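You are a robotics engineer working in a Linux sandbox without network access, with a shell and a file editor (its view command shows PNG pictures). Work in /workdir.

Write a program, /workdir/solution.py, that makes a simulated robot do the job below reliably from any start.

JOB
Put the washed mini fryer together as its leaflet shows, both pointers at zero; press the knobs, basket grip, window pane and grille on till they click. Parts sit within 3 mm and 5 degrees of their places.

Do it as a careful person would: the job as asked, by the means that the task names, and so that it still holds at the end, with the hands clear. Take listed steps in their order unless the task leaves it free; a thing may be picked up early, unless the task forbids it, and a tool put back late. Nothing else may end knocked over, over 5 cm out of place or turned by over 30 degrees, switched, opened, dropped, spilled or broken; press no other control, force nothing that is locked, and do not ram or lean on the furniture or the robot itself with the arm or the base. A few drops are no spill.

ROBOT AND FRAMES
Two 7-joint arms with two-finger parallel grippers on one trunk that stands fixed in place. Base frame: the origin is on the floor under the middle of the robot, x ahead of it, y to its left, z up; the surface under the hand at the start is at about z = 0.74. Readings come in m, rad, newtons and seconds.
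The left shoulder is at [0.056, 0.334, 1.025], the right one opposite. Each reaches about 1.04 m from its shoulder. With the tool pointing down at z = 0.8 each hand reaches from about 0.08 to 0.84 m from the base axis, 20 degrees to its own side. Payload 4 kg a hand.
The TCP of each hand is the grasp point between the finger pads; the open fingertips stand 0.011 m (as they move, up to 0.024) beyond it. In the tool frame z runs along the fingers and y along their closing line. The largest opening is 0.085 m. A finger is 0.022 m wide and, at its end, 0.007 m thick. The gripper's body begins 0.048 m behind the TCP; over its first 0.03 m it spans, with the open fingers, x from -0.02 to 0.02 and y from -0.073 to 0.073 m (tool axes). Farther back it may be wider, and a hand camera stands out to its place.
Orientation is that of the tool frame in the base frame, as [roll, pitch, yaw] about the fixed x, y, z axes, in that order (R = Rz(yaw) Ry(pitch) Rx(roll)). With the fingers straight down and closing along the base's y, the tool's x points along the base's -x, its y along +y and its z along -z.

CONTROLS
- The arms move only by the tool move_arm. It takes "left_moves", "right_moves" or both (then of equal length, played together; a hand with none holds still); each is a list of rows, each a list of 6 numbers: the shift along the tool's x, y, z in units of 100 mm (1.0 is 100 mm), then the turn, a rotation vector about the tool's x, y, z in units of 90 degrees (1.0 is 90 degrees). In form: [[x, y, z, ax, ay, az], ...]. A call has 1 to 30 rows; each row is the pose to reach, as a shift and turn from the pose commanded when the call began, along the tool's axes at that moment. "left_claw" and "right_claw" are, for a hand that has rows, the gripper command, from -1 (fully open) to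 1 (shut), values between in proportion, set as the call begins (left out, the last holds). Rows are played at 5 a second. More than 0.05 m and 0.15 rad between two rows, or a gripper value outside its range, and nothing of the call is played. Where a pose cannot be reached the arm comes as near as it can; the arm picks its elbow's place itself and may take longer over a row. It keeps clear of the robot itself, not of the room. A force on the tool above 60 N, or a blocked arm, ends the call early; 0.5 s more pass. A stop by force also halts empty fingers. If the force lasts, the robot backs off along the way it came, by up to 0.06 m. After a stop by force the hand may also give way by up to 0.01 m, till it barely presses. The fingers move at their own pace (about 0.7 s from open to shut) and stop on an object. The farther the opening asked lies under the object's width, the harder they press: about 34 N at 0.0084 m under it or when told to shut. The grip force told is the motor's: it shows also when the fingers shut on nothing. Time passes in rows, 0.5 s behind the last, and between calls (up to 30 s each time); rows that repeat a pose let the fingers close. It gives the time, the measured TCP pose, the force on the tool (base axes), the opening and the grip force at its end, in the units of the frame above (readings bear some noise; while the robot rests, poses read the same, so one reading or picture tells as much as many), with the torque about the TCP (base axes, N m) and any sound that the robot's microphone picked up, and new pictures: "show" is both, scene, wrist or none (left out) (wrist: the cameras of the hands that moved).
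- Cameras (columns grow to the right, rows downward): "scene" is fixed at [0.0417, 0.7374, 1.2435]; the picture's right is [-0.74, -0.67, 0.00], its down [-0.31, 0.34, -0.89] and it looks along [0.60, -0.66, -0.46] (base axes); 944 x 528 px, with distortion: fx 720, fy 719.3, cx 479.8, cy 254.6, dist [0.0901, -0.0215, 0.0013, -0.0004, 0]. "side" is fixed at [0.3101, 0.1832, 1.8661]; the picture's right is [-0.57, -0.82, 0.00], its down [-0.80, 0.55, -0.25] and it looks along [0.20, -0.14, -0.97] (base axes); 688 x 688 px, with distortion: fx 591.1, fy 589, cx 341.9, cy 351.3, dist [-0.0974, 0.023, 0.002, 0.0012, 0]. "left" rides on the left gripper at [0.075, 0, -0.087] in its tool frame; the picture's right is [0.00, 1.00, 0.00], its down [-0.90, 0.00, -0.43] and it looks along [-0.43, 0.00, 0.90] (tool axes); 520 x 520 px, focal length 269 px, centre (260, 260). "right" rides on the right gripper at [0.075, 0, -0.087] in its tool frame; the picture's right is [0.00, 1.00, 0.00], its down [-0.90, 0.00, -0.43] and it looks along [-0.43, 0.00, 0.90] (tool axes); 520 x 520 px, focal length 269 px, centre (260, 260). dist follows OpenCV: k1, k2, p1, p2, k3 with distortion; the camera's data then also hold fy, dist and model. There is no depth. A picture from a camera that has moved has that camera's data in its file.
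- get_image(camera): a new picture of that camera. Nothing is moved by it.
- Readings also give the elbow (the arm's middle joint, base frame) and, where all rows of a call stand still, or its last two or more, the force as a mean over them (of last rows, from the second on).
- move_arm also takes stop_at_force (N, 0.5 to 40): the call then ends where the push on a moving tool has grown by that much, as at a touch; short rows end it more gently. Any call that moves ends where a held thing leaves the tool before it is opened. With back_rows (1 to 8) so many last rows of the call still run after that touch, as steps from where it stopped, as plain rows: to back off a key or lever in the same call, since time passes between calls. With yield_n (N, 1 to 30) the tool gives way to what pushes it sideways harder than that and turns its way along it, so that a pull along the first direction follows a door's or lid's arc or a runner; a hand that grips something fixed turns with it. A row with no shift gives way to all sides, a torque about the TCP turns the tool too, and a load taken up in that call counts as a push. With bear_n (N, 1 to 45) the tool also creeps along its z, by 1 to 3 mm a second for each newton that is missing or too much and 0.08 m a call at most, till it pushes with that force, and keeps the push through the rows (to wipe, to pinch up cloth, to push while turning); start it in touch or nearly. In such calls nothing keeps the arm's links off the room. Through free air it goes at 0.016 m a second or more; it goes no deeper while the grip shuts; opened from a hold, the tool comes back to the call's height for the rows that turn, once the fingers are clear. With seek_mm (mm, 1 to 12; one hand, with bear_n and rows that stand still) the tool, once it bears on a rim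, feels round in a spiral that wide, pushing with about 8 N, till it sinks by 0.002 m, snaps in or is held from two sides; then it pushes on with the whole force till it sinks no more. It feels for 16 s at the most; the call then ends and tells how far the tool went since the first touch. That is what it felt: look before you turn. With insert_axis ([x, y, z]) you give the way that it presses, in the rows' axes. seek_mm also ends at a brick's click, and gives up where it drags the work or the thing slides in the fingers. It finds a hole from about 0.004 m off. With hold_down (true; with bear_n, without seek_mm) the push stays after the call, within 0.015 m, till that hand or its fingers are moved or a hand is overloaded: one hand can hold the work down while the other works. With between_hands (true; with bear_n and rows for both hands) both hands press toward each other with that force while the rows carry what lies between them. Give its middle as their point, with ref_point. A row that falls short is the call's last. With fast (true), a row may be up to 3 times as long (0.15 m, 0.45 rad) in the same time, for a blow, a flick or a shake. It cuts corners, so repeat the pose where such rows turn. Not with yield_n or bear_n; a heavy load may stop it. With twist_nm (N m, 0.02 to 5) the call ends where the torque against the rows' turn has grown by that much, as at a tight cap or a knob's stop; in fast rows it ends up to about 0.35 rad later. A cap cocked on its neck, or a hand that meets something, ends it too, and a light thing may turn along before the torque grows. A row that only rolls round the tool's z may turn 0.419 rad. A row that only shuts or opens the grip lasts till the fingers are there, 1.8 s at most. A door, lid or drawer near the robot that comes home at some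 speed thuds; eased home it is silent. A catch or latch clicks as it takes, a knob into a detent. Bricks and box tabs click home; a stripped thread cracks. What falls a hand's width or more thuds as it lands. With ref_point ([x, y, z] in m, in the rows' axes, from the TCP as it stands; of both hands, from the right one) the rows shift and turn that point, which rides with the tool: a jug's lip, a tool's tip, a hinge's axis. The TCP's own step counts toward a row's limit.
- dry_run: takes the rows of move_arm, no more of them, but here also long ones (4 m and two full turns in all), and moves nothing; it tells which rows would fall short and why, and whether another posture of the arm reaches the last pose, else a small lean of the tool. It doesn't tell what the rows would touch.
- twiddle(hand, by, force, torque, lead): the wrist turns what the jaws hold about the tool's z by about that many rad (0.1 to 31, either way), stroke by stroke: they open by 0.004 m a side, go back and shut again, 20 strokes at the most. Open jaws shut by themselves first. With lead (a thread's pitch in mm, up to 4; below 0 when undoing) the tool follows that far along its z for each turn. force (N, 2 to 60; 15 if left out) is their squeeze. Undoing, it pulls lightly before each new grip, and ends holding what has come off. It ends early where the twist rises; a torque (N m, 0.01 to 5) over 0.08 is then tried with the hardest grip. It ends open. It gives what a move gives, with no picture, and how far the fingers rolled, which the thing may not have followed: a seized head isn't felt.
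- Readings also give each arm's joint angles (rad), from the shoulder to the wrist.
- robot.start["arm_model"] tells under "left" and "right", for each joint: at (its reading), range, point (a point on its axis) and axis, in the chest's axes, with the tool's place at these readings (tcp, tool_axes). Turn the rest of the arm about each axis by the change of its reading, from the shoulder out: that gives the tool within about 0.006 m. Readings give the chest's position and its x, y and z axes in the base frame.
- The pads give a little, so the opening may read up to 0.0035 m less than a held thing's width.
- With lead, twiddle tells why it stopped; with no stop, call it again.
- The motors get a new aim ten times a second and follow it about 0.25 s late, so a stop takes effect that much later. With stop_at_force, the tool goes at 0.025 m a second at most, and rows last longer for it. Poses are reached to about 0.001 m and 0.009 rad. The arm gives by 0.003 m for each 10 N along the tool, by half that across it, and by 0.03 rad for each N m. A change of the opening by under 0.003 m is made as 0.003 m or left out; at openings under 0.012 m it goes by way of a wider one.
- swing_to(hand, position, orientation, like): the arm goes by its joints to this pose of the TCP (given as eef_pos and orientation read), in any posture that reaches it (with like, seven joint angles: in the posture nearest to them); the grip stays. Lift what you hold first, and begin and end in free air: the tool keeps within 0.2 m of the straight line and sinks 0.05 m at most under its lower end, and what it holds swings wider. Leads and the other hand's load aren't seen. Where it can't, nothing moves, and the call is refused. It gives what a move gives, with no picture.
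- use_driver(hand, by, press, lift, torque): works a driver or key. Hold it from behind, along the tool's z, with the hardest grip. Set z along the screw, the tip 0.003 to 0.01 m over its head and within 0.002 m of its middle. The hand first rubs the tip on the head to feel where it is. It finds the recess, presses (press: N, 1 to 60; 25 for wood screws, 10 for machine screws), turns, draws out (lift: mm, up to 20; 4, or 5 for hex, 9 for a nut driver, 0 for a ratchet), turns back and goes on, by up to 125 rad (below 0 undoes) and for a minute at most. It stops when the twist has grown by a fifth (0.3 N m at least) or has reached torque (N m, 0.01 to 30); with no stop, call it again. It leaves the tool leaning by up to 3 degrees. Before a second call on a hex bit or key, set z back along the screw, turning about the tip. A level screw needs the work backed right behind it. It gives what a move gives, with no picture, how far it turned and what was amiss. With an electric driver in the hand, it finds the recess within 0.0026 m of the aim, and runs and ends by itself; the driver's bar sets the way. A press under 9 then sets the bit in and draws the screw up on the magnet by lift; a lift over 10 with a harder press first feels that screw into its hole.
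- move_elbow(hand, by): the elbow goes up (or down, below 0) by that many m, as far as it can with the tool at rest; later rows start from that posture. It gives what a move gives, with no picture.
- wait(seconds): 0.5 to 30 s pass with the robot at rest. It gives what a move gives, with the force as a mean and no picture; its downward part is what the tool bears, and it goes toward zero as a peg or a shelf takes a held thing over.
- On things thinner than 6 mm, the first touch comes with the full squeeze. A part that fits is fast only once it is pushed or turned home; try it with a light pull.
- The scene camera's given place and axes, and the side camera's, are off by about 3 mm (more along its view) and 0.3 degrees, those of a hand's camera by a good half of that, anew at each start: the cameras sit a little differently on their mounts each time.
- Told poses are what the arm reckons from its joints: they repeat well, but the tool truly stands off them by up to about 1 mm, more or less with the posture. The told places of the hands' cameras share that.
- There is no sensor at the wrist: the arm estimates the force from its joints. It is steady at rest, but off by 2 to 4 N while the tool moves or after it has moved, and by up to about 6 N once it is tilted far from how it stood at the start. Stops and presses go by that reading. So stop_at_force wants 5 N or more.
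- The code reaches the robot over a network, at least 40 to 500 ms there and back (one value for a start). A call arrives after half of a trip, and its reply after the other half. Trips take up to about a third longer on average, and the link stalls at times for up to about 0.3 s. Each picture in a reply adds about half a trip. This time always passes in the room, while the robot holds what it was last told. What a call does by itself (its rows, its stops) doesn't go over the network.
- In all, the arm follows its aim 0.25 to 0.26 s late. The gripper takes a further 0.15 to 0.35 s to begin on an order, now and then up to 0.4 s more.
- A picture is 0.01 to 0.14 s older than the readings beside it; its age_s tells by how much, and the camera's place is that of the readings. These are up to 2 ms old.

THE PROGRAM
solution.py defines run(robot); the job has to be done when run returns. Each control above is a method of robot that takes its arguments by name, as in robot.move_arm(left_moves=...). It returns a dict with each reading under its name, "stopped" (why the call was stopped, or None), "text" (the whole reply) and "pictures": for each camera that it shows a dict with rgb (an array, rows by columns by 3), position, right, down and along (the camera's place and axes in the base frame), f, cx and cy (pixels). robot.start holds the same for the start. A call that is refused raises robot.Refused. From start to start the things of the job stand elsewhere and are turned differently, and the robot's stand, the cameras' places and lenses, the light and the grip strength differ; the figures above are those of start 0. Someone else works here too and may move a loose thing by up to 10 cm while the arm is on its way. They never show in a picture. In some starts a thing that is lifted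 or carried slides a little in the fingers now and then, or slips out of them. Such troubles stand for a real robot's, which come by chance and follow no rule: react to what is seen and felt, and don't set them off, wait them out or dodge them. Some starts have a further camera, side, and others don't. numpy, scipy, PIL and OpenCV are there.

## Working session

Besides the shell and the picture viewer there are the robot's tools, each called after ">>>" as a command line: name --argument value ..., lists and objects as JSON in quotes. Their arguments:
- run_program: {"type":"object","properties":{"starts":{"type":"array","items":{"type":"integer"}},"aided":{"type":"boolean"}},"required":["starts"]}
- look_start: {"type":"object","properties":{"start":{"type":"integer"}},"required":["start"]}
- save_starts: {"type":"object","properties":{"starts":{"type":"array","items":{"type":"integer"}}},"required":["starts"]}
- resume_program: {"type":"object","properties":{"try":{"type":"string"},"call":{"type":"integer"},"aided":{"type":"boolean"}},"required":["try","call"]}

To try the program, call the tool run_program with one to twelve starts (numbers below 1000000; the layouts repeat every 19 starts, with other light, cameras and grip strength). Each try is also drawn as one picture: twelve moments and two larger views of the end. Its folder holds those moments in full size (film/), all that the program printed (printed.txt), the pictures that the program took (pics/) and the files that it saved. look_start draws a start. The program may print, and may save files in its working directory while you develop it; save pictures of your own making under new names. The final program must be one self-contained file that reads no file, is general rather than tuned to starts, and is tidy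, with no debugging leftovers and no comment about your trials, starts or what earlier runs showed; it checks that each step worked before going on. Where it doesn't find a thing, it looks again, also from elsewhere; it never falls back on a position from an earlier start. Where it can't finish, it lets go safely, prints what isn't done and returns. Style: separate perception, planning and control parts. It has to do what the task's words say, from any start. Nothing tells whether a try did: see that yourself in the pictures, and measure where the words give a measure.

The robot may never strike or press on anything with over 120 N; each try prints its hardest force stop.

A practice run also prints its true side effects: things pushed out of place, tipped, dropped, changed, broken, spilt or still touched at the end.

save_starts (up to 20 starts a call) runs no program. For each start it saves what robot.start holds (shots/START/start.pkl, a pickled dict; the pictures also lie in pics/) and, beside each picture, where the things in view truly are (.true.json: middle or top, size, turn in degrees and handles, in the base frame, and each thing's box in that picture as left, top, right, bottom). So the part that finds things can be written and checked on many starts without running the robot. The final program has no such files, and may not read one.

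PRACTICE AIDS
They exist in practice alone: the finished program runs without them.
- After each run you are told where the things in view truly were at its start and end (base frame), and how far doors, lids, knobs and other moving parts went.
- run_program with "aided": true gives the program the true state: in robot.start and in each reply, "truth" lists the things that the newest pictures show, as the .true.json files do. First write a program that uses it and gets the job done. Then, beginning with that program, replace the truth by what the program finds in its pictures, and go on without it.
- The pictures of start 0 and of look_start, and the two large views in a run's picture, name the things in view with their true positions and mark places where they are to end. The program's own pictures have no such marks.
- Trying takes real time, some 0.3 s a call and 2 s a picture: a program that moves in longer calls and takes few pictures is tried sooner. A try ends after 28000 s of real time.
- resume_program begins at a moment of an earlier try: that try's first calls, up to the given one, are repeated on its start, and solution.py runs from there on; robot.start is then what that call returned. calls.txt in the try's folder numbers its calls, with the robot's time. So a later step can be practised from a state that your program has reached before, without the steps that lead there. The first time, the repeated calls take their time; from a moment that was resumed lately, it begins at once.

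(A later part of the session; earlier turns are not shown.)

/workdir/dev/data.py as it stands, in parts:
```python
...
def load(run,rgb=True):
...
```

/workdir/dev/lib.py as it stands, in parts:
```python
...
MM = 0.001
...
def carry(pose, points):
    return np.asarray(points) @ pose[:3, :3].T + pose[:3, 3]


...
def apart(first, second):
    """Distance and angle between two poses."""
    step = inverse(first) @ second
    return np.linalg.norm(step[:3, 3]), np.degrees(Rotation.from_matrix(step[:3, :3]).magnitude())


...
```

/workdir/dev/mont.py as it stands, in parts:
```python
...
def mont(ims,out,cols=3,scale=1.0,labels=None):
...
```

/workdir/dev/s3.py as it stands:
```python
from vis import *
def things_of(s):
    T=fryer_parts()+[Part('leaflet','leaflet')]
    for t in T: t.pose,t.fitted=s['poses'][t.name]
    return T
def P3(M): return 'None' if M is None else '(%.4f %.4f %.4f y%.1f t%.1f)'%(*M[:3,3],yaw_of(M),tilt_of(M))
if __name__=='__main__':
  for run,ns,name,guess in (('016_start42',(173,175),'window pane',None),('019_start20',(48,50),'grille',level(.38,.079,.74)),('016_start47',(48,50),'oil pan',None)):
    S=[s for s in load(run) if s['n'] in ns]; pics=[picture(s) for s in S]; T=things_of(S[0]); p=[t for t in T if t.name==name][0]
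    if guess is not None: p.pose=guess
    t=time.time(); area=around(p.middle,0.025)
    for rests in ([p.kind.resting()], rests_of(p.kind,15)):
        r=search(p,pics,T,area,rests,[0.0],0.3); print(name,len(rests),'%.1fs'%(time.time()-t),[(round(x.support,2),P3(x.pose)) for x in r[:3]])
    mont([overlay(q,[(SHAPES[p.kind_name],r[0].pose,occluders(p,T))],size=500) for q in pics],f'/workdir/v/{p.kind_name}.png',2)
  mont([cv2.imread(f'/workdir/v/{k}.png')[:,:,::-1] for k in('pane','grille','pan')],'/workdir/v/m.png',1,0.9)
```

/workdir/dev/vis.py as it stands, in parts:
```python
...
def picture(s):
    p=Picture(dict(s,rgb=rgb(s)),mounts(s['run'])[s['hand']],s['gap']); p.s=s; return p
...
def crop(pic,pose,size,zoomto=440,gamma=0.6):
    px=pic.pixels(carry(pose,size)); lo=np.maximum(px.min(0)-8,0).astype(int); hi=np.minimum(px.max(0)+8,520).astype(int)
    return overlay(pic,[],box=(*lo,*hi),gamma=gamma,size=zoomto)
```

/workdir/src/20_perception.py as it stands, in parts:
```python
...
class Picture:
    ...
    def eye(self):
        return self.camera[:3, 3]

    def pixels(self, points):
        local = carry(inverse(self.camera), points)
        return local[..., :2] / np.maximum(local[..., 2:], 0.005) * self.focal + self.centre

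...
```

```bash
cd /workdir; awk '/^252 /{f=1} f' runs/022_start69/log.txt | cut -c1-230 | head -40; echo; awk '/^===== grease/{f=1} f' runs/022_start70/log.txt | cut -c1-230 | head -125 | tail -100
```

```text
252 530 lower<insert<bring {'stop_at_force': 7} l [0.6392, -0.0503, 0.9275] n7 F[-12.1, 0.8, 8.7] g5.1/34 E0.11/0.04 STOP  3 (left hand): touch; the commanded pose now lies on the row's line, as far along as the tool got 
  SETBACK the grease filter pad is not in the fingers
253 531 rise<convey<set_down  l [0.6445, -0.0494, 0.9469] n3 F[-2.6, 0.6, 0.4] g0.8/27 E0.11/0.04  
  SETBACK the grease filter pad is not in the fingers
254 532 rise<recover<persist  l [0.6416, -0.0475, 0.9859] n4 F[0.8, 0.0, -1.3] g0.4/28 E0.12/0.03  
255 536 travel<park<travel  l [0.429, 0.349, 1.0408] n15 F[0.3, -3.3, -1.0] g84.6/0 E0.32/0.01  
256 539 travel<look_at<inspect_alone  r [0.545, -0.0503, 1.1017] n11 F[-0.4, 0.1, -1.0] g84.6/0 E-0.20/0.00  
257 PIC r look_at<inspect_alone<locate_fryer
    follow inspect_alone cover 0.82 seen 0.84 [ 0.8 -1.9  0.6] a0.7
258 542 travel<look_at<look_twice  r [0.6053, -0.0503, 1.0615] n5 F[-0.9, -0.2, -0.8] g84.6/0 E-0.19/0.01  
259 PIC r look_at<look_twice<guesses_nearby
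260 544 travel<look_at<look_twice  r [0.6185, -0.0785, 1.0799] n8 F[0.6, 1.0, -0.2] g84.6/0 E-0.21/0.01  
261 PIC r look_at<look_twice<guesses_nearby
  SEARCH grease filter pad r1 h2 cpu118 
  SEARCH grease filter pad r1 h9 cpu122 0.64(0.6330 -0.0503 0.8936 y0.9 t0.0) 0.63(0.5550 -0.0492 0.9002 y-0.6 t0.0)
  SEARCH grease filter pad r5 h2 cpu125 0.61(0.7401 0.0161 0.8172 y-0.0 t95.6)
  SEARCH grease filter pad r5 h9 cpu131 0.89(0.6847 -0.0554 0.9161 y-86.3 t89.6) 0.88(0.6849 -0.0552 0.9107 y-90.4 t89.9) 0.81(0.6923 -0.0601 0.8671 y30.0 t89.0)
262 563 travel<look_at<look_twice  r [0.6301, -0.0547, 1.0201] n8 F[0.8, -1.2, 1.0] g84.6/0 E-0.19/0.01  
263 PIC r look_at<look_twice<find
264 566 travel<look_at<look_twice  r [0.6477, -0.0953, 1.0297] n8 F[0.6, 0.6, 0.2] g84.6/0 E-0.22/0.01  
265 PIC r look_at<look_twice<find
  SEARCH grease filter pad r1 h5 cpu136 
  SEARCH grease filter pad r104 h5 cpu142 0.76(0.7122 -0.0617 0.9250 y-1.4 t31.9)
266 579 travel<look_at<look_twice  r [0.6314, -0.0583, 0.9713] n8 F[-0.3, 0.2, -0.4] g84.6/0 E-0.19/0.01  
267 PIC r look_at<look_twice<find
268 581 travel<look_at<look_twice  r [0.648, -0.0998, 0.9811] n8 F[0.6, 1.2, 0.5] g84.6/0 E-0.23/0.02  
269 PIC r look_at<look_twice<find
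  SEARCH grease filter pad r1 h5 cpu146 
  SEARCH grease filter pad r104 h5 cpu152 
270 593 travel<look_at<look_twice  r [0.4943, -0.0538, 0.991] n8 F[0.7, -0.3, -1.0] g84.6/0 E-0.22/0.00  
271 PIC r look_at<look_twice<find
272 596 travel<look_at<look_twice  r [0.5114, -0.093, 1.0007] n8 F[0.6, 1.4, 0.6] g84.6/0 E-0.25/0.02  
273 PIC r look_at<look_twice<find
  SEARCH grease filter pad r1 h5 cpu154 
  SEARCH grease filter pad r104 h5 cpu160 
  SEARCH grease filter pad r53 h2 cpu176 
  SEARCH grease filter pad r53 h9 cpu203 0.87(0.5285 -0.0549 0.8813 y74.8 t59.5) 0.79(0.5567 -0.0551 0.8899 y-0.1 t29.3) 0.75(0.5359 -0.0543 0.8929 y69.3 t59.8)
274 628 travel<look_at<look_twice  r [0.4681, -0.0539, 0.9877] n8 F[0.2, -0.2, 0.4] g84.6/0 E-0.22/0.00  
275 PIC r look_at<look_twice<find
276 630 travel<look_at<look_twice  r [0.4848, -0.0942, 0.9969] n9 F[-0.1, 1.2, -0.6] g84.6/0 E-0.26/0.02  

214 490 travel<look_at<inspect  r [0.5892, -0.0499, 0.9858] n12 F[-1.9, 1.0, 0.8] g85.2/0 E-0.18/0.02  
215 PIC r look_at<inspect<locate
    follow measure grease filter pad 0.81 seen 0.91 [-0.3 -0.5  0. ] a0.6
    follow measure grease filter pad 0.91 seen 0.92 [0.1 0.2 1.1] a6.5
  MEASURE grease filter pad (0.6474 -0.0505 0.8791 y1.0 t6.4) CHANGED
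216 494 travel<look_at<inspect  r [0.6091, -0.0876, 1.0237] n8 F[-1.6, 1.8, -0.3] g85.2/0 E-0.22/0.01  
217 PIC r look_at<inspect<locate
    follow measure grease filter pad 0.86 seen 0.94 [-0.1 -0.1 -0.1] a0.3
    follow measure grease filter pad 0.87 seen 0.94 [-0.1 -0.1 -0.7] a1.3
  MEASURE grease filter pad (0.6472 -0.0508 0.8788 y0.3 t6.4) 
    follow check_host cover 0.78 seen 0.81 [-1.1 -0.2  0.1] a0.1
  SEATED False [ 0.8 -0.4  0.7] a6.6
  TAKE ('right',) spin -90 lean [-1. -1.] w 38 (0.6472 -0.0508 0.8788 y0.3 t6.4) -> (0.6464 -0.0503 0.8781 y0.1 t0.2)
218 498 travel<take<bring  r [0.6494, -0.0503, 0.9565] n9 F[-3.0, 0.2, 0.9] g52.4/0 E-0.20/0.02  
219 499 travel<take<bring {'stop_at_force': 15} r [0.6488, -0.0503, 0.9413] n3 F[-0.5, 1.4, 1.1] g52.4/0 E-0.20/0.02  
220 PIC r take<bring<fit
    follow take grease filter pad 0.88 seen 0.62 [ 0.4  3.5 -0.1] a0.5
221 502 shift<take<bring  r [0.6492, -0.0457, 0.9435] n3 F[-0.9, 1.7, -0.4] g52.4/0 E-0.19/0.02  
222 PIC r take<bring<fit
    follow take grease filter pad 0.91 seen 0.63 [-0.4 -5.9 -0. ] a0.2
223 504 shift<take<bring  r [0.6496, -0.0512, 0.9422] n3 F[-0.8, 1.0, -0.1] g52.4/0 E-0.20/0.02  
224 PIC r take<bring<fit
    follow take grease filter pad 0.90 seen 0.52 [0.3 0.  0. ] a0.1
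225 507 shift<take<bring  r [0.6486, -0.0516, 0.9225] n3 F[-0.9, 0.8, -0.9] g52.4/0 E-0.20/0.02  
226 508 lower<take<bring {'stop_at_force': 7} r [0.6484, -0.0515, 0.9039] n6 F[-1.7, -0.1, 1.8] g52.4/0 E-0.20/0.02  
227 510 grip<take<bring  r [0.6486, -0.0508, 0.9054] n1 F[-2.0, 0.1, 3.5] g37.6/39 E-0.20/0.02  
228 511 rise<convey<insert  r [0.6488, -0.0515, 0.9292] n3 F[-0.4, 0.7, 0.0] g0.0/21 E-0.20/0.02 STOP  3 (right hand): the held thing left the tool 
229 513 rise<convey<insert   
  SETBACK the grease filter pad is not in the fingers
230 515 rise<recover<persist  r [0.6489, -0.0517, 0.9692] n4 F[-0.7, -0.3, 0.0] g0.0/22 E-0.20/0.02  
231 518 travel<look_at<inspect_alone  r [0.5451, -0.0508, 1.1015] n15 F[-0.1, 0.5, 0.6] g84.8/0 E-0.20/0.01  
232 PIC r look_at<inspect_alone<locate_fryer
    follow inspect_alone cover 0.76 seen 0.81 [-3.5 -1.7  0.1] a0.2
233 522 travel<look_at<look_twice  r [0.6067, -0.0519, 1.0612] n5 F[-1.7, 0.7, 1.4] g84.8/0 E-0.19/0.01  
234 PIC r look_at<look_twice<guesses_nearby
235 524 travel<look_at<look_twice  r [0.6211, -0.0785, 1.0804] n9 F[-0.9, 1.8, 0.2] g84.8/0 E-0.21/0.01  
236 PIC r look_at<look_twice<guesses_nearby
  SEARCH grease filter pad r1 h2 cpu138 
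  SEARCH grease filter pad r1 h9 cpu141 0.86(0.6429 -0.0526 0.8780 y0.4 t0.0) 0.68(0.5393 -0.0521 0.8816 y0.4 t0.1) 0.64(0.5402 -0.0523 0.8780 y0.4 t0.0)
237 534 travel<look_at<look_twice  r [0.5854, -0.0518, 0.9864] n9 F[-1.0, 0.6, 0.5] g84.8/0 E-0.19/0.01  
238 PIC r look_at<look_twice<find
239 537 travel<look_at<look_twice  r [0.6027, -0.0925, 0.9952] n9 F[-0.7, 1.9, -0.2] g84.8/0 E-0.23/0.01  
240 PIC r look_at<look_twice<find
  SEARCH grease filter pad r1 h5 cpu145 0.87(0.6426 -0.0526 0.8776 y0.4 t0.0) 0.86(0.6425 -0.0526 0.8774 y0.4 t0.0)
  SEARCH grease filter pad r104 h5 cpu151 0.87(0.6423 -0.0526 0.8776 y0.4 t2.8) 0.87(0.6424 -0.0526 0.8776 y0.4 t2.1) 0.84(0.6426 -0.0521 0.8778 y0.3 t1.9)
  NOTE found grease filter pad (0.6426 -0.0526 0.8776 y0.4 t0.0)
  SEATED True [-0.3 -0.7 -0.8] a0.5
===== charcoal filter pad cpu 151 wall 1056
241 549 travel<park<travel  r [0.5204, -0.2147, 0.9952] n6 F[-1.3, 0.7, 0.4] g84.8/0 E-0.29/0.00  
242 551 travel<park<travel  r [0.4304, -0.3489, 1.0402] n7 F[0.2, 1.5, 0.7] g84.8/0 E-0.33/0.01  
243 555 travel<look_at<inspect  l [0.7376, 0.381, 0.8578] n14 F[0.6, 2.5, 1.2] g85.2/0 E0.36/0.00  
244 PIC l look_at<inspect<locate
    follow measure charcoal filter pad 0.98 seen 1.00 [-1.3 -0.   1.3] a0.0
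    follow measure charcoal filter pad 0.98 seen 1.00 [-0.1  0.  -0.1] a0.9
  MEASURE charcoal filter pad (0.7927 0.3824 0.7520 y-4.3 t0.0) 
  SEATED False [ 150.5  433.4 -135.5] a4.5
  TAKE ('left',) spin -94 lean [ 6. -0.] w 38 (0.7927 0.3824 0.7520 y-4.3 t0.0) -> (0.6428 -0.0519 0.8854 y0.2 t0.5)
245 560 travel<take<bring  l [0.7863, 0.3831, 0.8135] n14 F[-0.1, 0.9, 0.9] g52.4/0 E0.34/0.02  
246 PIC l take<bring<fit
    follow take charcoal filter pad 0.96 seen 1.00 [-0.1  0.  -0. ] a0.1
247 563 shift<take<bring  l [0.7883, 0.3832, 0.7923] n3 F[-3.2, 0.8, 2.2] g52.4/0 E0.34/0.02  
248 565 lower<take<bring {'stop_at_force': 7} l [0.7903, 0.3827, 0.7751] n6 F[-0.2, 0.2, 1.6] g52.4/0 E0.34/0.02  
249 566 grip<take<bring  l [0.7902, 0.3828, 0.7753] n1 F[-0.2, 0.3, 1.5] g38.4/40 E0.34/0.02  
250 568 rise<convey<insert  l [0.7905, 0.3826, 0.8011] n3 F[-0.6, 3.2, 2.0] g38.4/40 E0.34/0.02  
251 573 convey<insert<bring  l [0.6424, -0.0531, 0.9361] n22 F[2.0, 0.9, 2.2] g38.4/40 E0.10/0.03  
252 PIC l check_hold<insert<bring
  GAUGE 0.89 d[-0.2 -1.9 -0.1] a0.5 
    follow check_host cover 0.81 seen 0.44 [ 0.   0.7 -0.2] a0.2
253 576 insert<bring<fit  l [0.6399, -0.0513, 0.9292] n3 F[0.3, 1.6, 3.6] g38.4/40 E0.10/0.03  
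254 578 lower<insert<bring {'stop_at_force': 7} l [0.6402, -0.0509, 0.9073] n7 F[-1.1, 2.3, 2.8] g38.4/40 E0.10/0.03  
255 579 grip<release<insert  l [0.6404, -0.051, 0.9059] n1 F[0.1, 1.2, -0.7] g44.0/0 E0.10/0.03  
256 581 rise<release<insert  l [0.6405, -0.0505, 0.9609] n4 F[-2.0, 0.0, 1.4] g44.0/0 E0.11/0.03  
257 585 travel<park<travel  l [0.4288, 0.3496, 1.0398] n16 F[-0.2, -0.1, 2.1] g84.8/0 E0.33/0.01  
258 588 travel<look_at<inspect  r [0.5852, -0.0505, 0.9928] n11 F[-2.1, 0.4, -0.7] g84.8/0 E-0.19/0.01  
259 PIC r look_at<inspect<locate
    follow measure charcoal filter pad 0.66 seen 0.16 [-0.3 -0.   0.1] a0.1
    follow measure charcoal filter pad 0.99 seen 0.16 [ 0.2 -0.   4.7] a0.3
  MEASURE charcoal filter pad (0.6427 -0.0513 0.8899 y-0.0 t0.7) CHANGED
260 592 travel<look_at<inspect  r [0.6051, -0.0891, 1.0303] n8 F[-1.4, 1.2, 0.6] g84.8/0 E-0.23/0.01  
261 PIC r look_at<inspect<locate
    follow measure charcoal filter pad 0.99 seen 0.17 [-0. -0.  0.] a0.1
    follow measure charcoal filter pad 0.99 seen 0.16 [ 0.  -0.   0.3] a0.4
  MEASURE charcoal filter pad (0.6426 -0.0513 0.8899 y0.2 t0.7) 
    follow check_host cover 0.76 seen 0.81 [-0.6 -0.4  0.2] a0.2
  SEATED False [0.5 0.4 4.4] a0.2
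  TAKE ('right',) spin -90 lean [1. 0.] w 38 (0.6426 -0.0513 0.8899 y0.2 t0.7) -> (0.6422 -0.0517 0.8855 y0.0 t0.5)
262 596 travel<take<bring  r [0.6417, -0.0517, 0.9484] n9 F[0.2, 0.0, 1.0] g52.0/0 E-0.21/0.03  
263 PIC r take<bring<fit
    follow take charcoal filter pad 0.48 seen 0.17 [-2.1  1.4 -0. ] a5.0
  SETBACK the charcoal filter pad has moved
264 598 rise<recover<persist  r [0.6414, -0.0511, 0.9887] n4 F[-1.4, 1.4, -0.5] g52.0/0 E-0.21/0.03  
265 602 travel<look_at<inspect_alone  r [0.5403, -0.0502, 1.1015] n15 F[-1.6, 2.6, 1.4] g84.8/0 E-0.21/0.00  
266 PIC r look_at<inspect_alone<locate_fryer
    follow inspect_alone cover 0.80 seen 0.82 [ 0.3 -0.5 -0.2] a0.3
267 605 travel<look_at<look_twice  r [0.602, -0.0508, 1.0611] n5 F[-1.0, 1.6, 0.7] g84.8/0 E-0.19/0.01  
268 PIC r look_at<look_twice<guesses_nearby
269 608 travel<look_at<look_twice  r [0.6155, -0.0783, 1.0802] n9 F[-1.6, 1.2, -0.3] g84.8/0 E-0.21/0.01  
270 PIC r look_at<look_twice<guesses_nearby
  SEARCH charcoal filter pad r1 h2 cpu163 
  SEARCH charcoal filter pad r1 h9 cpu166 0.63(0.5795 -0.0514 0.8826 y0.4 t0.0) 0.62(0.5802 -0.0514 0.8846 y0.3 t0.0) 0.60(0.6426 -0.0521 0.9032 y0.2 t0.0)
```

```bash
cd /workdir; ls runs/022_start70 runs/022_start70/film; cat > dev/w1.py <<'E'
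from s3 import *
ims=[]
for run,ns in (('022_start70',(215,224,238,252,259,261,263)),('022_start69',(250,263)),('022_start75',(252,254,256))):
    for s in load(run):
        if s['n'] in ns:
            p=picture(s); T=things_of(s); cov=[t for t in T if t.name=='cover'][0]
            box=np.array(list(product((10,95),(-60,60),(20,50))))*MM
            im=crop(p,cov.pose,box,400); cv2.putText(im,run[-2:]+' %d'%s['n'],(5,20),0,0.6,(255,0,0),2); ims.append(im)
mont(ims,'/workdir/v/m.png',4)
E
cd dev; python3 w1.py; awk '/^===== grease/{f=1} f' ../runs/022_start75/log.txt | cut -c1-200 | sed -n 20,62p
```

```text
runs/022_start70:
calls.txt
film
film.png
log.txt
mounts.pkl
pics
printed.txt
shots.pkl
solution.py

runs/022_start70/film:
00_0s.png
01_40s.png
02_113s.png
03_161s.png
04_227s.png
05_327s.png
06_463s.png
07_683s.png
08_997s.png
09_1196s.png
10_1410s.png
11_1607s.png
229 508 rise<release<set_down  l [0.617, 0.2192, 0.8093] n4 F[1.9, -0.7, 0.1] g85.1/0 E0.26/0.01  
230 510 travel<look_at<inspect  l [0.562, 0.2201, 0.8474] n5 F[2.2, -0.4, 0.4] g85.1/0 E0.27/0.01  
231 PIC l look_at<inspect<locate
    follow measure grease filter pad 0.96 seen 1.00 [ 0.2 -0.2 -0.4] a0.1
    follow measure grease filter pad 0.96 seen 1.00 [0.1 0.  0.1] a1.0
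  MEASURE grease filter pad (0.6202 0.2198 0.7396 y0.1 t0.0) 
  SEATED False [ -27.2  269.9 -139. ] a0.4
  TAKE ('left',) spin -90 lean [ 3. -5.] w 38 (0.6202 0.2198 0.7400 y0.1 t0.0) -> (0.6461 -0.0504 0.8785 y-0.3 t0.1)
232 515 travel<take<bring  l [0.6168, 0.221, 0.8001] n15 F[-0.3, 0.3, 0.4] g52.5/0 E0.22/0.06  
233 PIC l take<bring<fit
    follow take grease filter pad 0.94 seen 1.00 [ 0.5 -0.2 -0.2] a0.0
234 517 shift<take<bring  l [0.6188, 0.2217, 0.7803] n3 F[1.5, -0.7, 0.8] g52.5/0 E0.22/0.06  
235 519 lower<take<bring {'stop_at_force': 7} l [0.6199, 0.2211, 0.766] n5 F[0.7, 0.0, 2.0] g52.5/0 E0.22/0.06  
236 521 grip<take<bring  l [0.6199, 0.2212, 0.7661] n1 F[0.6, -0.1, 2.0] g38.5/33 E0.22/0.06  
237 522 rise<convey<insert  l [0.6198, 0.2217, 0.7917] n3 F[1.5, -0.5, -0.5] g38.5/33 E0.22/0.06  
238 526 convey<insert<bring  l [0.6453, -0.0493, 0.9341] n15 F[1.0, 0.4, -0.4] g0.0/27 E0.11/0.04 STOP  15 (left hand): the held thing left the tool 
239 528 convey<insert<bring   
  SETBACK the grease filter pad is not in the fingers
240 529 rise<recover<persist  l [0.6452, -0.0489, 0.9744] n3 F[0.8, 0.6, -0.3] g0.0/27 E0.12/0.03  
241 533 travel<park<travel  l [0.4304, 0.3496, 1.0398] n15 F[1.3, -1.1, -0.2] g84.7/0 E0.32/0.01  
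242 536 travel<look_at<inspect_alone  r [0.5446, -0.0505, 1.101] n11 F[-0.3, 1.0, -1.5] g84.7/0 E-0.20/0.01  
243 PIC r look_at<inspect_alone<locate_fryer
    follow inspect_alone cover 0.81 seen 0.82 [ 0.4 -0.2  0.1] a0.1
244 539 travel<look_at<look_twice  r [0.6064, -0.0521, 1.0618] n5 F[-1.1, 2.0, -2.8] g84.7/0 E-0.19/0.01  
245 PIC r look_at<look_twice<guesses_nearby
246 541 travel<look_at<look_twice  r [0.6192, -0.0786, 1.0793] n8 F[-1.2, 0.3, -1.3] g84.7/0 E-0.21/0.01  
247 PIC r look_at<look_twice<guesses_nearby
  SEARCH grease filter pad r1 h2 cpu126 
  SEARCH grease filter pad r1 h9 cpu129 0.79(0.6422 -0.0498 0.8856 y-2.4 t0.0) 0.79(0.6422 -0.0499 0.8850 y-2.4 t0.0) 0.71(0.5439 -0.0499 0.8777 y-0.0 t0.0)
  SEARCH grease filter pad r5 h2 cpu133 0.83(0.6965 -0.2649 0.7784 y86.2 t97.3) 0.82(0.6903 -0.0915 0.7576 y86.7 t89.6)
248 554 travel<look_at<look_twice  r [0.6299, -0.2081, 0.9702] n7 F[-0.9, 1.0, -1.5] g84.7/0 E-0.26/0.01  
249 556 travel<look_at<look_twice  r [0.6353, -0.266, 0.8818] n7 F[0.0, 1.3, -1.7] g84.7/0 E-0.28/0.02  
250 PIC r look_at<look_twice<find
251 558 travel<look_at<look_twice  r [0.6419, -0.2806, 0.8826] n5 F[-1.5, 2.5, -3.6] g84.7/0 E-0.30/0.01  
252 560 travel<look_at<look_twice  r [0.6511, -0.3004, 0.8912] n6 F[-1.3, 0.7, -0.4] g84.7/0 E-0.32/0.01  
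253 562 travel<look_at<look_twice  r [0.6532, -0.3048, 0.8916] n3 F[0.8, 2.2, -2.5] g84.7/0 E-0.33/0.01  
254 PIC r look_at<look_twice<find
  SEARCH grease filter pad r1 h2 cpu136 
  SEARCH grease filter pad r104 h2 cpu140 
  SEARCH grease filter pad r1 h2 cpu141 
  SEARCH grease filter pad r104 h2 cpu141 
  SEARCH grease filter pad r5 h9 cpu146 0.91(0.6835 -0.0597 0.9075 y-87.6 t89.4) 0.81(0.4380 -0.0461 0.8714 y-148.2 t92.4) 0.76(0.5620 -0.0462 0.9004 y-1.4 t5.0)
255 578 travel<look_at<look_twice  r [0.6284, -0.0609, 1.0131] n11 F[0.9, 2.3, -1.8] g84.7/0 E-0.19/0.01  Traceback (most recent call last):
  File "/workdir/dev/w1.py", line 8, in <module>
    im=crop(p,cov.pose,box,400); cv2.putText(im,run[-2:]+' %d'%s['n'],(5,20),0,0.6,(255,0,0),2); ims.append(im)
  File "/workdir/dev/vis.py", line 90, in crop
    return overlay(pic,[],box=(*lo,*hi),gamma=gamma,size=zoomto)
  File "/workdir/dev/vis.py", line 23, in overlay
    im=cv2.resize(im[y0:y1,x0:x1],None,fx=zoom,fy=zoom,interpolation=cv2.INTER_CUBIC)
cv2.error: OpenCV(4.12.0) /io/opencv/modules/imgproc/src/resize.cpp:4211: error: (-215:Assertion failed) inv_scale_x > 0 in function 'resize'
```

```bash
cd /workdir/dev; sed -i 's/(252,254,256)/(245,247,256)/' w1.py; python3 w1.py && echo ok
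```

```text
ok
```

View /workdir/v/m.png

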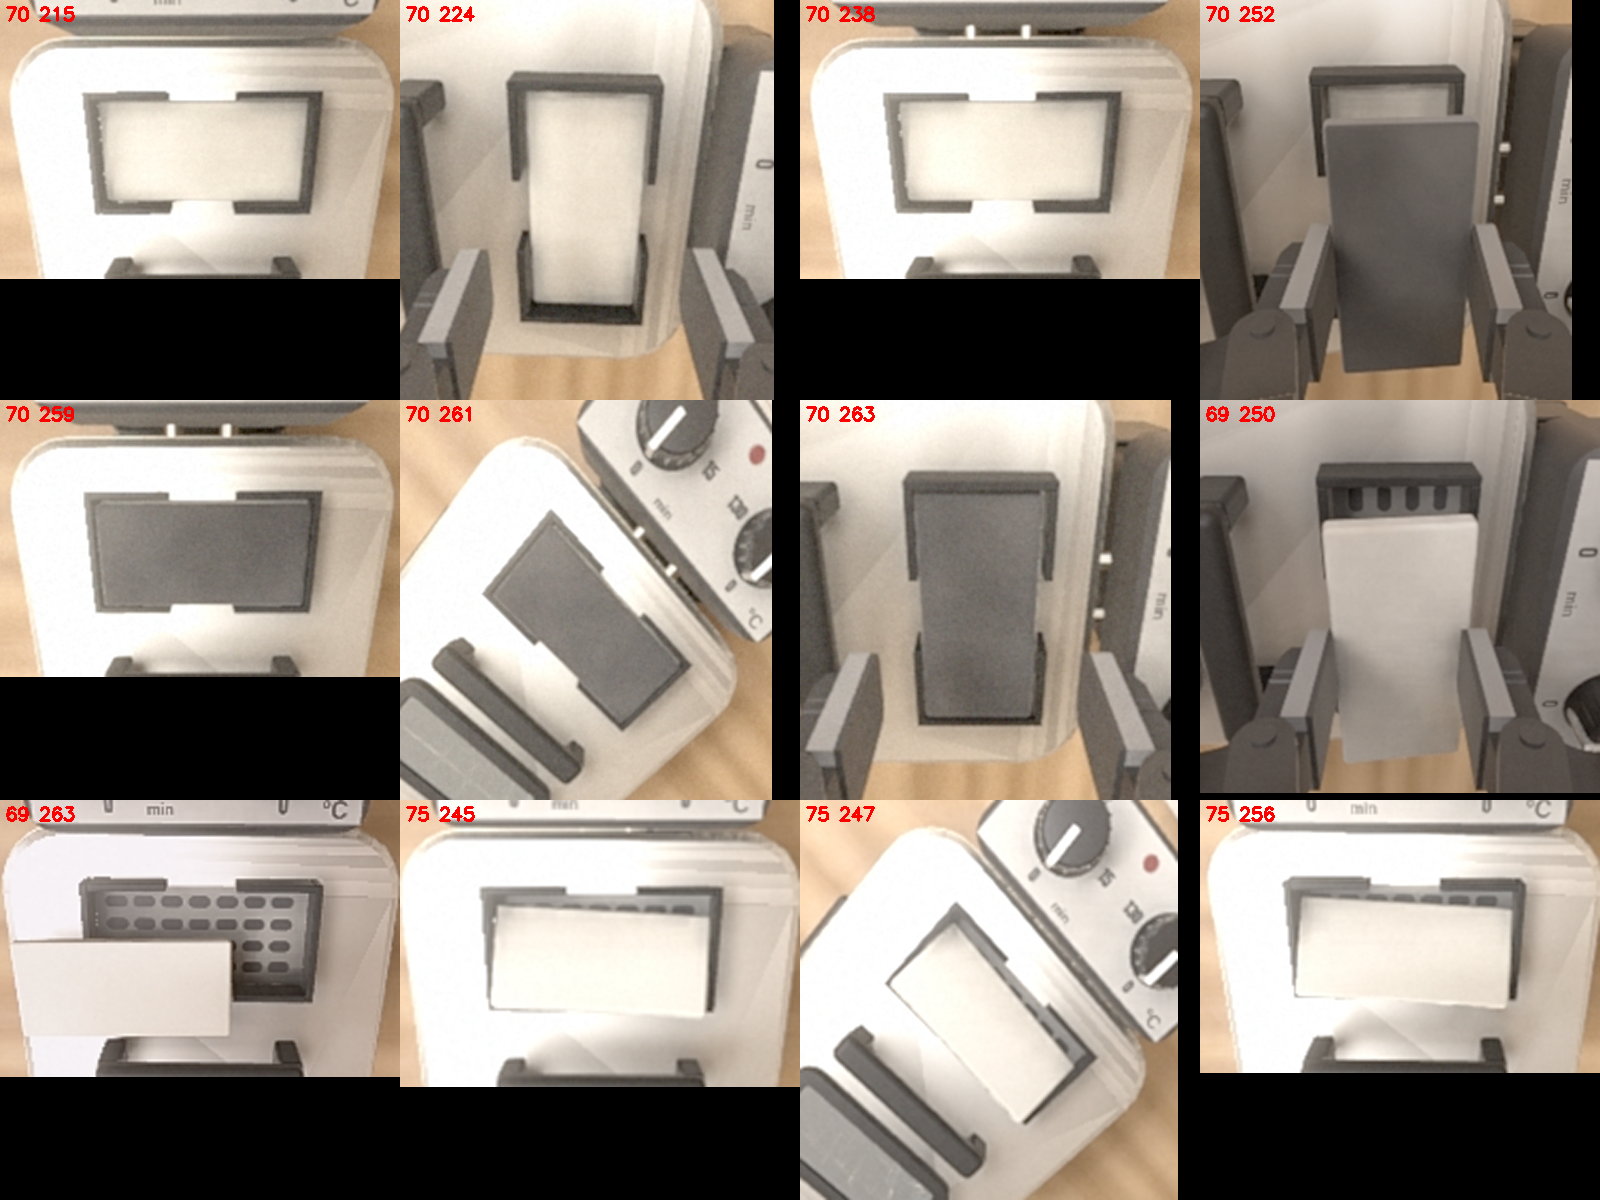

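```bash
cd /workdir/dev; cat > w2.py <<'E'
from s3 import *
def changed(pic,old,z,shift=np.eye(4)):
    corners=np.array([(0.5,-0.15,z),(0.7,-0.15,z),(0.7,0.05,z),(0.5,0.05,z)])
    H=cv2.getPerspectiveTransform(old.pixels(corners).astype(np.float32),pic.pixels(carry(shift,corners)).astype(np.float32))
    a=cv2.GaussianBlur(pic.rgb,None,1.0); b=cv2.GaussianBlur(cv2.warpPerspective(old.rgb,H,(520,520),borderMode=cv2.BORDER_REPLICATE),None,1.0)
    k=np.ones((3,3),np.uint8)
    d=np.maximum(a-cv2.dilate(b,k),cv2.erode(b,k)-a).max(2)/(30+a.mean(2)/2+b.mean(2)/2)
    return d
ims=[]
for run,a,b in (('022_start69',233,257),('022_start70',232,266),('022_start70',234,268),('022_start70',236,270)):
    S={s['n']:s for s in load(run)}; A,B=picture(S[a]),picture(S[b]); print(apart(A.camera,B.camera),A.rgb.mean(),B.rgb.mean())
    d=changed(B,A,0.88); print(np.percentile(d,[50,90,99,99.9]))
    ims+= [B.rgb.astype(np.uint8),np.dstack([np.clip(d*2000,0,255),(d>0.06)*255,(d>0.12)*255]).astype(np.uint8)]
mont(ims,'/workdir/v/m.png',4,0.8)
E
python3 w2.py && echo ok
```

```text
(np.float64(0.002130563106954899), np.float64(0.018217350318795778)) 123.51268 121.19258
[0.01236648 0.02704036 0.35783324 0.72605833]
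(np.float64(0.005234458472975543), np.float64(0.14111049138264803)) 133.40143 129.013
[0.01141859 0.03890061 0.79032289 0.94359512]
(np.float64(0.00524054757776481), np.float64(0.15195564743487477)) 129.96233 117.36675
[0.07005805 0.1131363  0.82830419 0.99852532]
(np.float64(0.006040455318524128), np.float64(0.3025244017751596)) 128.01523 122.3471
[0.01899336 0.05231413 0.62169396 0.9873854 ]
ok
```

View /workdir/v/m.png

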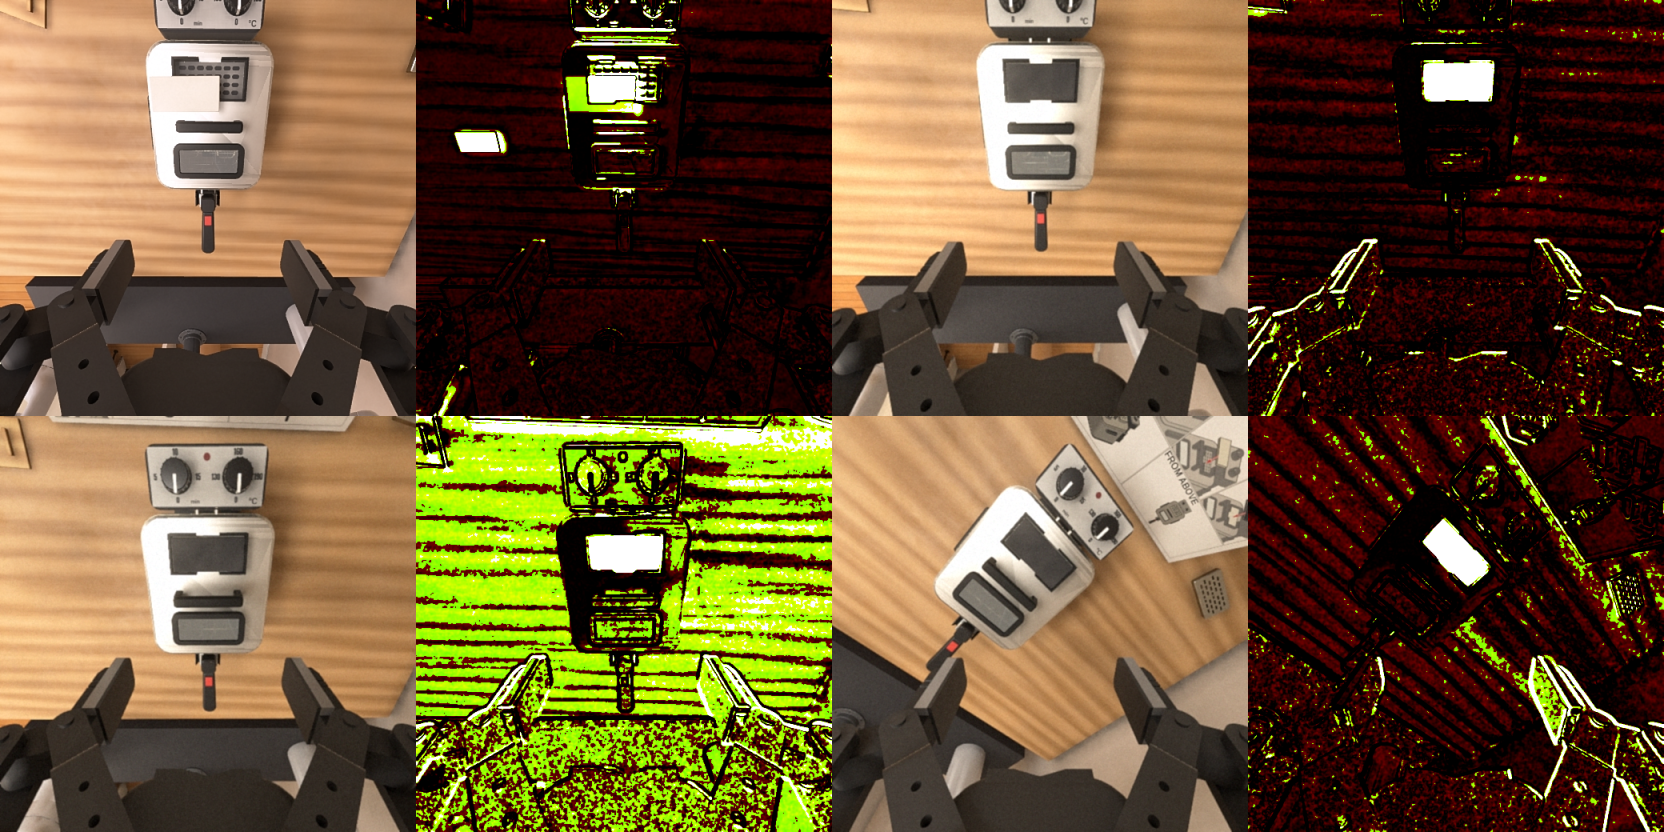

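```bash
cd /workdir; cat dev/h_drop.py; cat dev/u10.py; for s in 70 71 72; do awk '/^===== basket cpu/{f=1} f' runs/022_start$s/log.txt | cut -c1-170 | head -22 | grep -v travel; done; grep -n "basket" runs/022_start68/log.txt | head -20 | cut -c1-200
```

```text
import os
SEED=int(os.getcwd().split('start')[-1]); RNG=np.random.default_rng(SEED+1000)
W={'oil pan':.35,'heating unit':.25,'temperature knob':.5,'timer knob':.4,'basket':.35,'basket grip':.55,'cover':.3,'window pane':.55,'grease filter pad':.4,'charcoal filter pad':.3,'grille':.55}
DROP={k for k,w in W.items() if RNG.random()<w}; say('NOTE drops',sorted(DROP))
_move=Driver.move
def move(s,paths,step=0.04,gap=None,touch=None):
    f=sys._getframe(1); A=ASM[0]
    if f.f_code.co_name=='convey' and f.f_back.f_code.co_name=='insert' and A.hold.part.name in DROP:
        h=A.hold; DROP.discard(h.part.name); lead=paths[h.hands[0]]
        L=np.cumsum([0]+[apart(a,b)[0] for a,b in zip(lead,lead[1:])]); fr=RNG.uniform(.25,.85); k=int(np.clip(np.searchsorted(L,fr*L[-1]),1,len(lead)-3))
        first={n:p[:k] for n,p in paths.items()}; rest={n:p[k:k+2] for n,p in paths.items()}; ang=0
        if len(h.hands)==1 and h.part.kind.height<0.03 and RNG.random()<.7:
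            n=h.hands[0]; room=Room([t for t in A.things if t is not h.part]); pts=np.vstack([hand_points(h.grasp.opening),carry(inverse(h.tools[0]),h.part.kind.corners)])
            for _ in range(60):
                ang=RNG.uniform(35,60); v=turn(UP*RNG.uniform(0,360))[0]*ang; up=RNG.uniform(0,.04); P=[raised(swung(p,p[:3,3],v),up) for p in (first[n][-1],*rest[n])]
                if all(A.arms[n].reaches(p) and room.clearance(carry(p,pts))>0.012 for p in P): first[n]=first[n]+[raised(first[n][-1],up),P[0]]; rest[n]=P[1:]; break
                ang=0
        _move(s,first,step); n=h.hands[RNG.integers(len(h.hands))]; say('NOTE DROP',h.part.name,'frac %.2f tilt %.0f'%(fr,ang),P3(s.pose(n)@inverse(h.tools[h.hands.index(n)])))
        if len(h.hands)==1: _move(s,rest,0.02,gap=min(h.grasp.width+0.03,WIDEST)); s.move({n:[raised(s.aims[n],0.04 if h.part.kind.height>.03 else 0.01)]})
        else: s.grip([n],0.04); s.move({n:[raised(s.aims[n],0.01)]})
        s.grip([n],0); return False
    return _move(s,paths,step,gap,touch)
Driver.move=move
def dragtest(A):
    A.get_ready(A.parts[0]); N={p.name:p for p in A.parts}
    for name in ('grille','window pane','charcoal filter pad','basket grip','timer knob'):
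        p=N[name]; CTX.append(name); say('=====',name)
        try:
            A.locate(p); before=p.pose; pl=plan_drag(A.things,A.arms,p); say('NOTE plan',pl and (pl[0],spin_and_lean(pl[1]),pl[2])); A.drag(p); A.locate(p); say('NOTE dragged',P3(before),P3(p.pose))
        except Setback as e: A.recover(p)
if SEED==57: HOOKS.append(dragtest)
from s3 import *
for run,ns,name,last in (('020_start48',None,'heating unit',0),('020_start51',None,'heating unit',0),('020_start55',None,'heating unit',0),('020_start49',None,'basket grip',0),('020_start54',(511,513),'grille',0),('020_start54',(630,700),'grille',0)):
    if sys.argv[1:] and run[-2:] not in sys.argv[1:]: continue
    S=[s for s in load(run) if s['part']==name and 'guesses_nearby' in s['why'] and (ns is None or ns[0]<=s['n']<=ns[1])][:2]
    pics=[picture(s) for s in S]; T=things_of(S[0]); p=[t for t in T if t.name==name][0]; p.pose=None
    q=pics[0]; ray=q.camera[:3,:3]@(0,-.37,1); at=q.eye+ray*(TABLE+.03-q.eye[2])/ray[2]; t0=time.time()
    print(run,[s['n'] for s in S],at.round(2),[(t['centre'],t['tilt']) for s in S for t in s['truth'] if t['name']==TRUE[p.kind_name]][:1])
    seen=[]
    for g in guess_poses(p,pics,T,around(at,.25)):
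        m=carry(g.pose,p.kind.middle)
        if all(np.linalg.norm(m-x)>.025 for x in seen):
            seen.append(m); print('   %.0fs %.2f m%.2f s%.2f'%(time.time()-t0,g.support,merit(p,g),g.seen),m.round(3),round(tilt_of(g.pose)))
        if len(seen)>=4: break
===== basket cpu 95 wall 610
107 PIC l look_at<inspect<locate
    follow measure basket 0.21 seen 1.00 [-3.3 -0.6 -0. ] a1.4
    follow measure basket 0.22 seen 1.00 [ 1.8 -2.3  0.8] a4.1
  MEASURE basket None 
109 PIC l look_at<inspect<locate
    follow measure basket 0.18 seen 1.00 [-7.9 -0.3  0. ] a1.1
    follow measure basket 0.20 seen 1.00 [ 1.2 -1.5  0.8] a2.8
  MEASURE basket None 
111 PIC l look_at<look_twice<guesses_nearby
113 PIC l look_at<look_twice<guesses_nearby
  SEARCH basket r1 h1 cpu103 0.85(0.4581 0.3422 0.7399 y-3.2 t0.0) 0.65(0.5068 0.3389 0.7401 y176.8 t0.0)
115 PIC l look_at<look_twice<find
117 PIC l look_at<look_twice<find
  SEARCH basket r1 h1 cpu104 0.93(0.4569 0.3414 0.7400 y-3.2 t0.0)
===== basket cpu 75 wall 559
108 PIC l look_at<inspect<locate
    follow measure basket 0.19 seen 1.00 [-0.1  0.7  0. ] a1.3
    follow measure basket 0.21 seen 1.00 [ 4.3 -6.   5.5] a2.6
  MEASURE basket None 
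110 PIC l look_at<inspect<locate
    follow measure basket 0.15 seen 1.00 [0.1 0.5 0. ] a1.5
    follow measure basket 0.15 seen 1.00 [ 2.  -2.7 -2.6] a2.9
  MEASURE basket None 
112 PIC l look_at<look_twice<guesses_nearby
114 PIC l look_at<look_twice<guesses_nearby
  SEARCH basket r1 h1 cpu82 0.90(0.5193 0.2992 0.7399 y1.9 t0.0) 0.75(0.5689 0.3002 0.7402 y-178.1 t0.0)
116 PIC l look_at<look_twice<find
118 PIC l look_at<look_twice<find
  SEARCH basket r1 h1 cpu84 0.94(0.5198 0.2990 0.7395 y1.9 t0.0)
===== basket cpu 74 wall 592
110 PIC l look_at<inspect<locate
    follow measure basket 0.20 seen 1.00 [-9.8  9.5 -0. ] a0.0
    follow measure basket 0.29 seen 1.00 [-10.   16.4  -0.8] a6.7
  MEASURE basket None 
112 PIC l look_at<inspect<locate
    follow measure basket 0.16 seen 1.00 [-10.4  -9.4   0.1] a4.4
    follow measure basket 0.17 seen 1.00 [-1.1  1.1 -0.3] a1.6
  MEASURE basket None 
114 PIC l look_at<look_twice<guesses_nearby
116 PIC l look_at<look_twice<guesses_nearby
  SEARCH basket r1 h1 cpu81 0.82(0.4545 0.3706 0.7401 y6.6 t0.0) 0.60(0.5034 0.3763 0.7401 y-173.4 t0.0)
118 PIC l look_at<look_twice<find
120 PIC l look_at<look_twice<find
  SEARCH basket r1 h1 cpu83 0.92(0.4541 0.3709 0.7398 y6.8 t0.0)
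26:  SEARCH basket r1 h1 cpu47 
29:  SEARCH basket grip r1 h1 cpu59 0.93(0.7001 0.3421 0.7400 y-92.4 t0.0)
49:  SEARCH basket r1 h1 cpu93 
89:  SEARCH basket r6 h1 cpu130 0.71(0.5621 0.3574 0.7394 y6.2 t0.4)
96:  SEARCH basket r1 h1 cpu134 0.86(0.5621 0.3572 0.7397 y6.2 t0.0)
97:  SEARCH basket r184 h1 cpu143 0.93(0.5776 0.3261 0.8397 y5.9 t147.8) 0.92(0.5780 0.3512 0.8432 y6.1 t157.2) 0.86(0.5624 0.3572 0.7395 y6.3 t0.4)
98:  NOTE found basket (0.5776 0.3261 0.8397 y5.9 t147.8)
292:===== basket cpu 173 wall 919
296:    follow measure basket 0.93 seen 1.00 [ 0.4  1.2 -0. ] a0.1
297:    follow measure basket 0.95 seen 1.00 [-1.7  0.3 -1.1] a1.2
298:  MEASURE basket (0.5781 0.3279 0.8397 y6.3 t147.8) 
304:    follow take basket 0.79 seen 1.00 [-0.2 -6.2  0. ] a1.0
307:    follow take basket 0.83 seen 1.00 [ 0.2  0.3 -0. ] a0.2
312:  SETBACK the fingers met something above the basket
323:  SEARCH basket r1 h1 cpu184 0.74(0.5677 0.3587 0.7400 y6.8 t0.0) 0.58(0.6166 0.3645 0.7400 y-173.1 t0.0)
328:  SEARCH basket r1 h1 cpu187 0.86(0.5677 0.3587 0.7396 y6.9 t0.0)
329:  SEARCH basket r184 h1 cpu196 0.86(0.5678 0.3587 0.7394 y6.9 t0.2) 0.86(0.5678 0.3587 0.7394 y6.9 t0.2) 0.90(0.5857 0.3264 0.8398 y7.2 t146.8)
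330:  NOTE found basket (0.5677 0.3587 0.7396 y6.9 t0.0)
335:    follow take basket 0.78 seen 0.93 [ 0.   0.2 -0.2] a0.1
351:    follow measure basket 0.76 seen 1.00 [-0.1 -1.1 -0.1] a0.0
```

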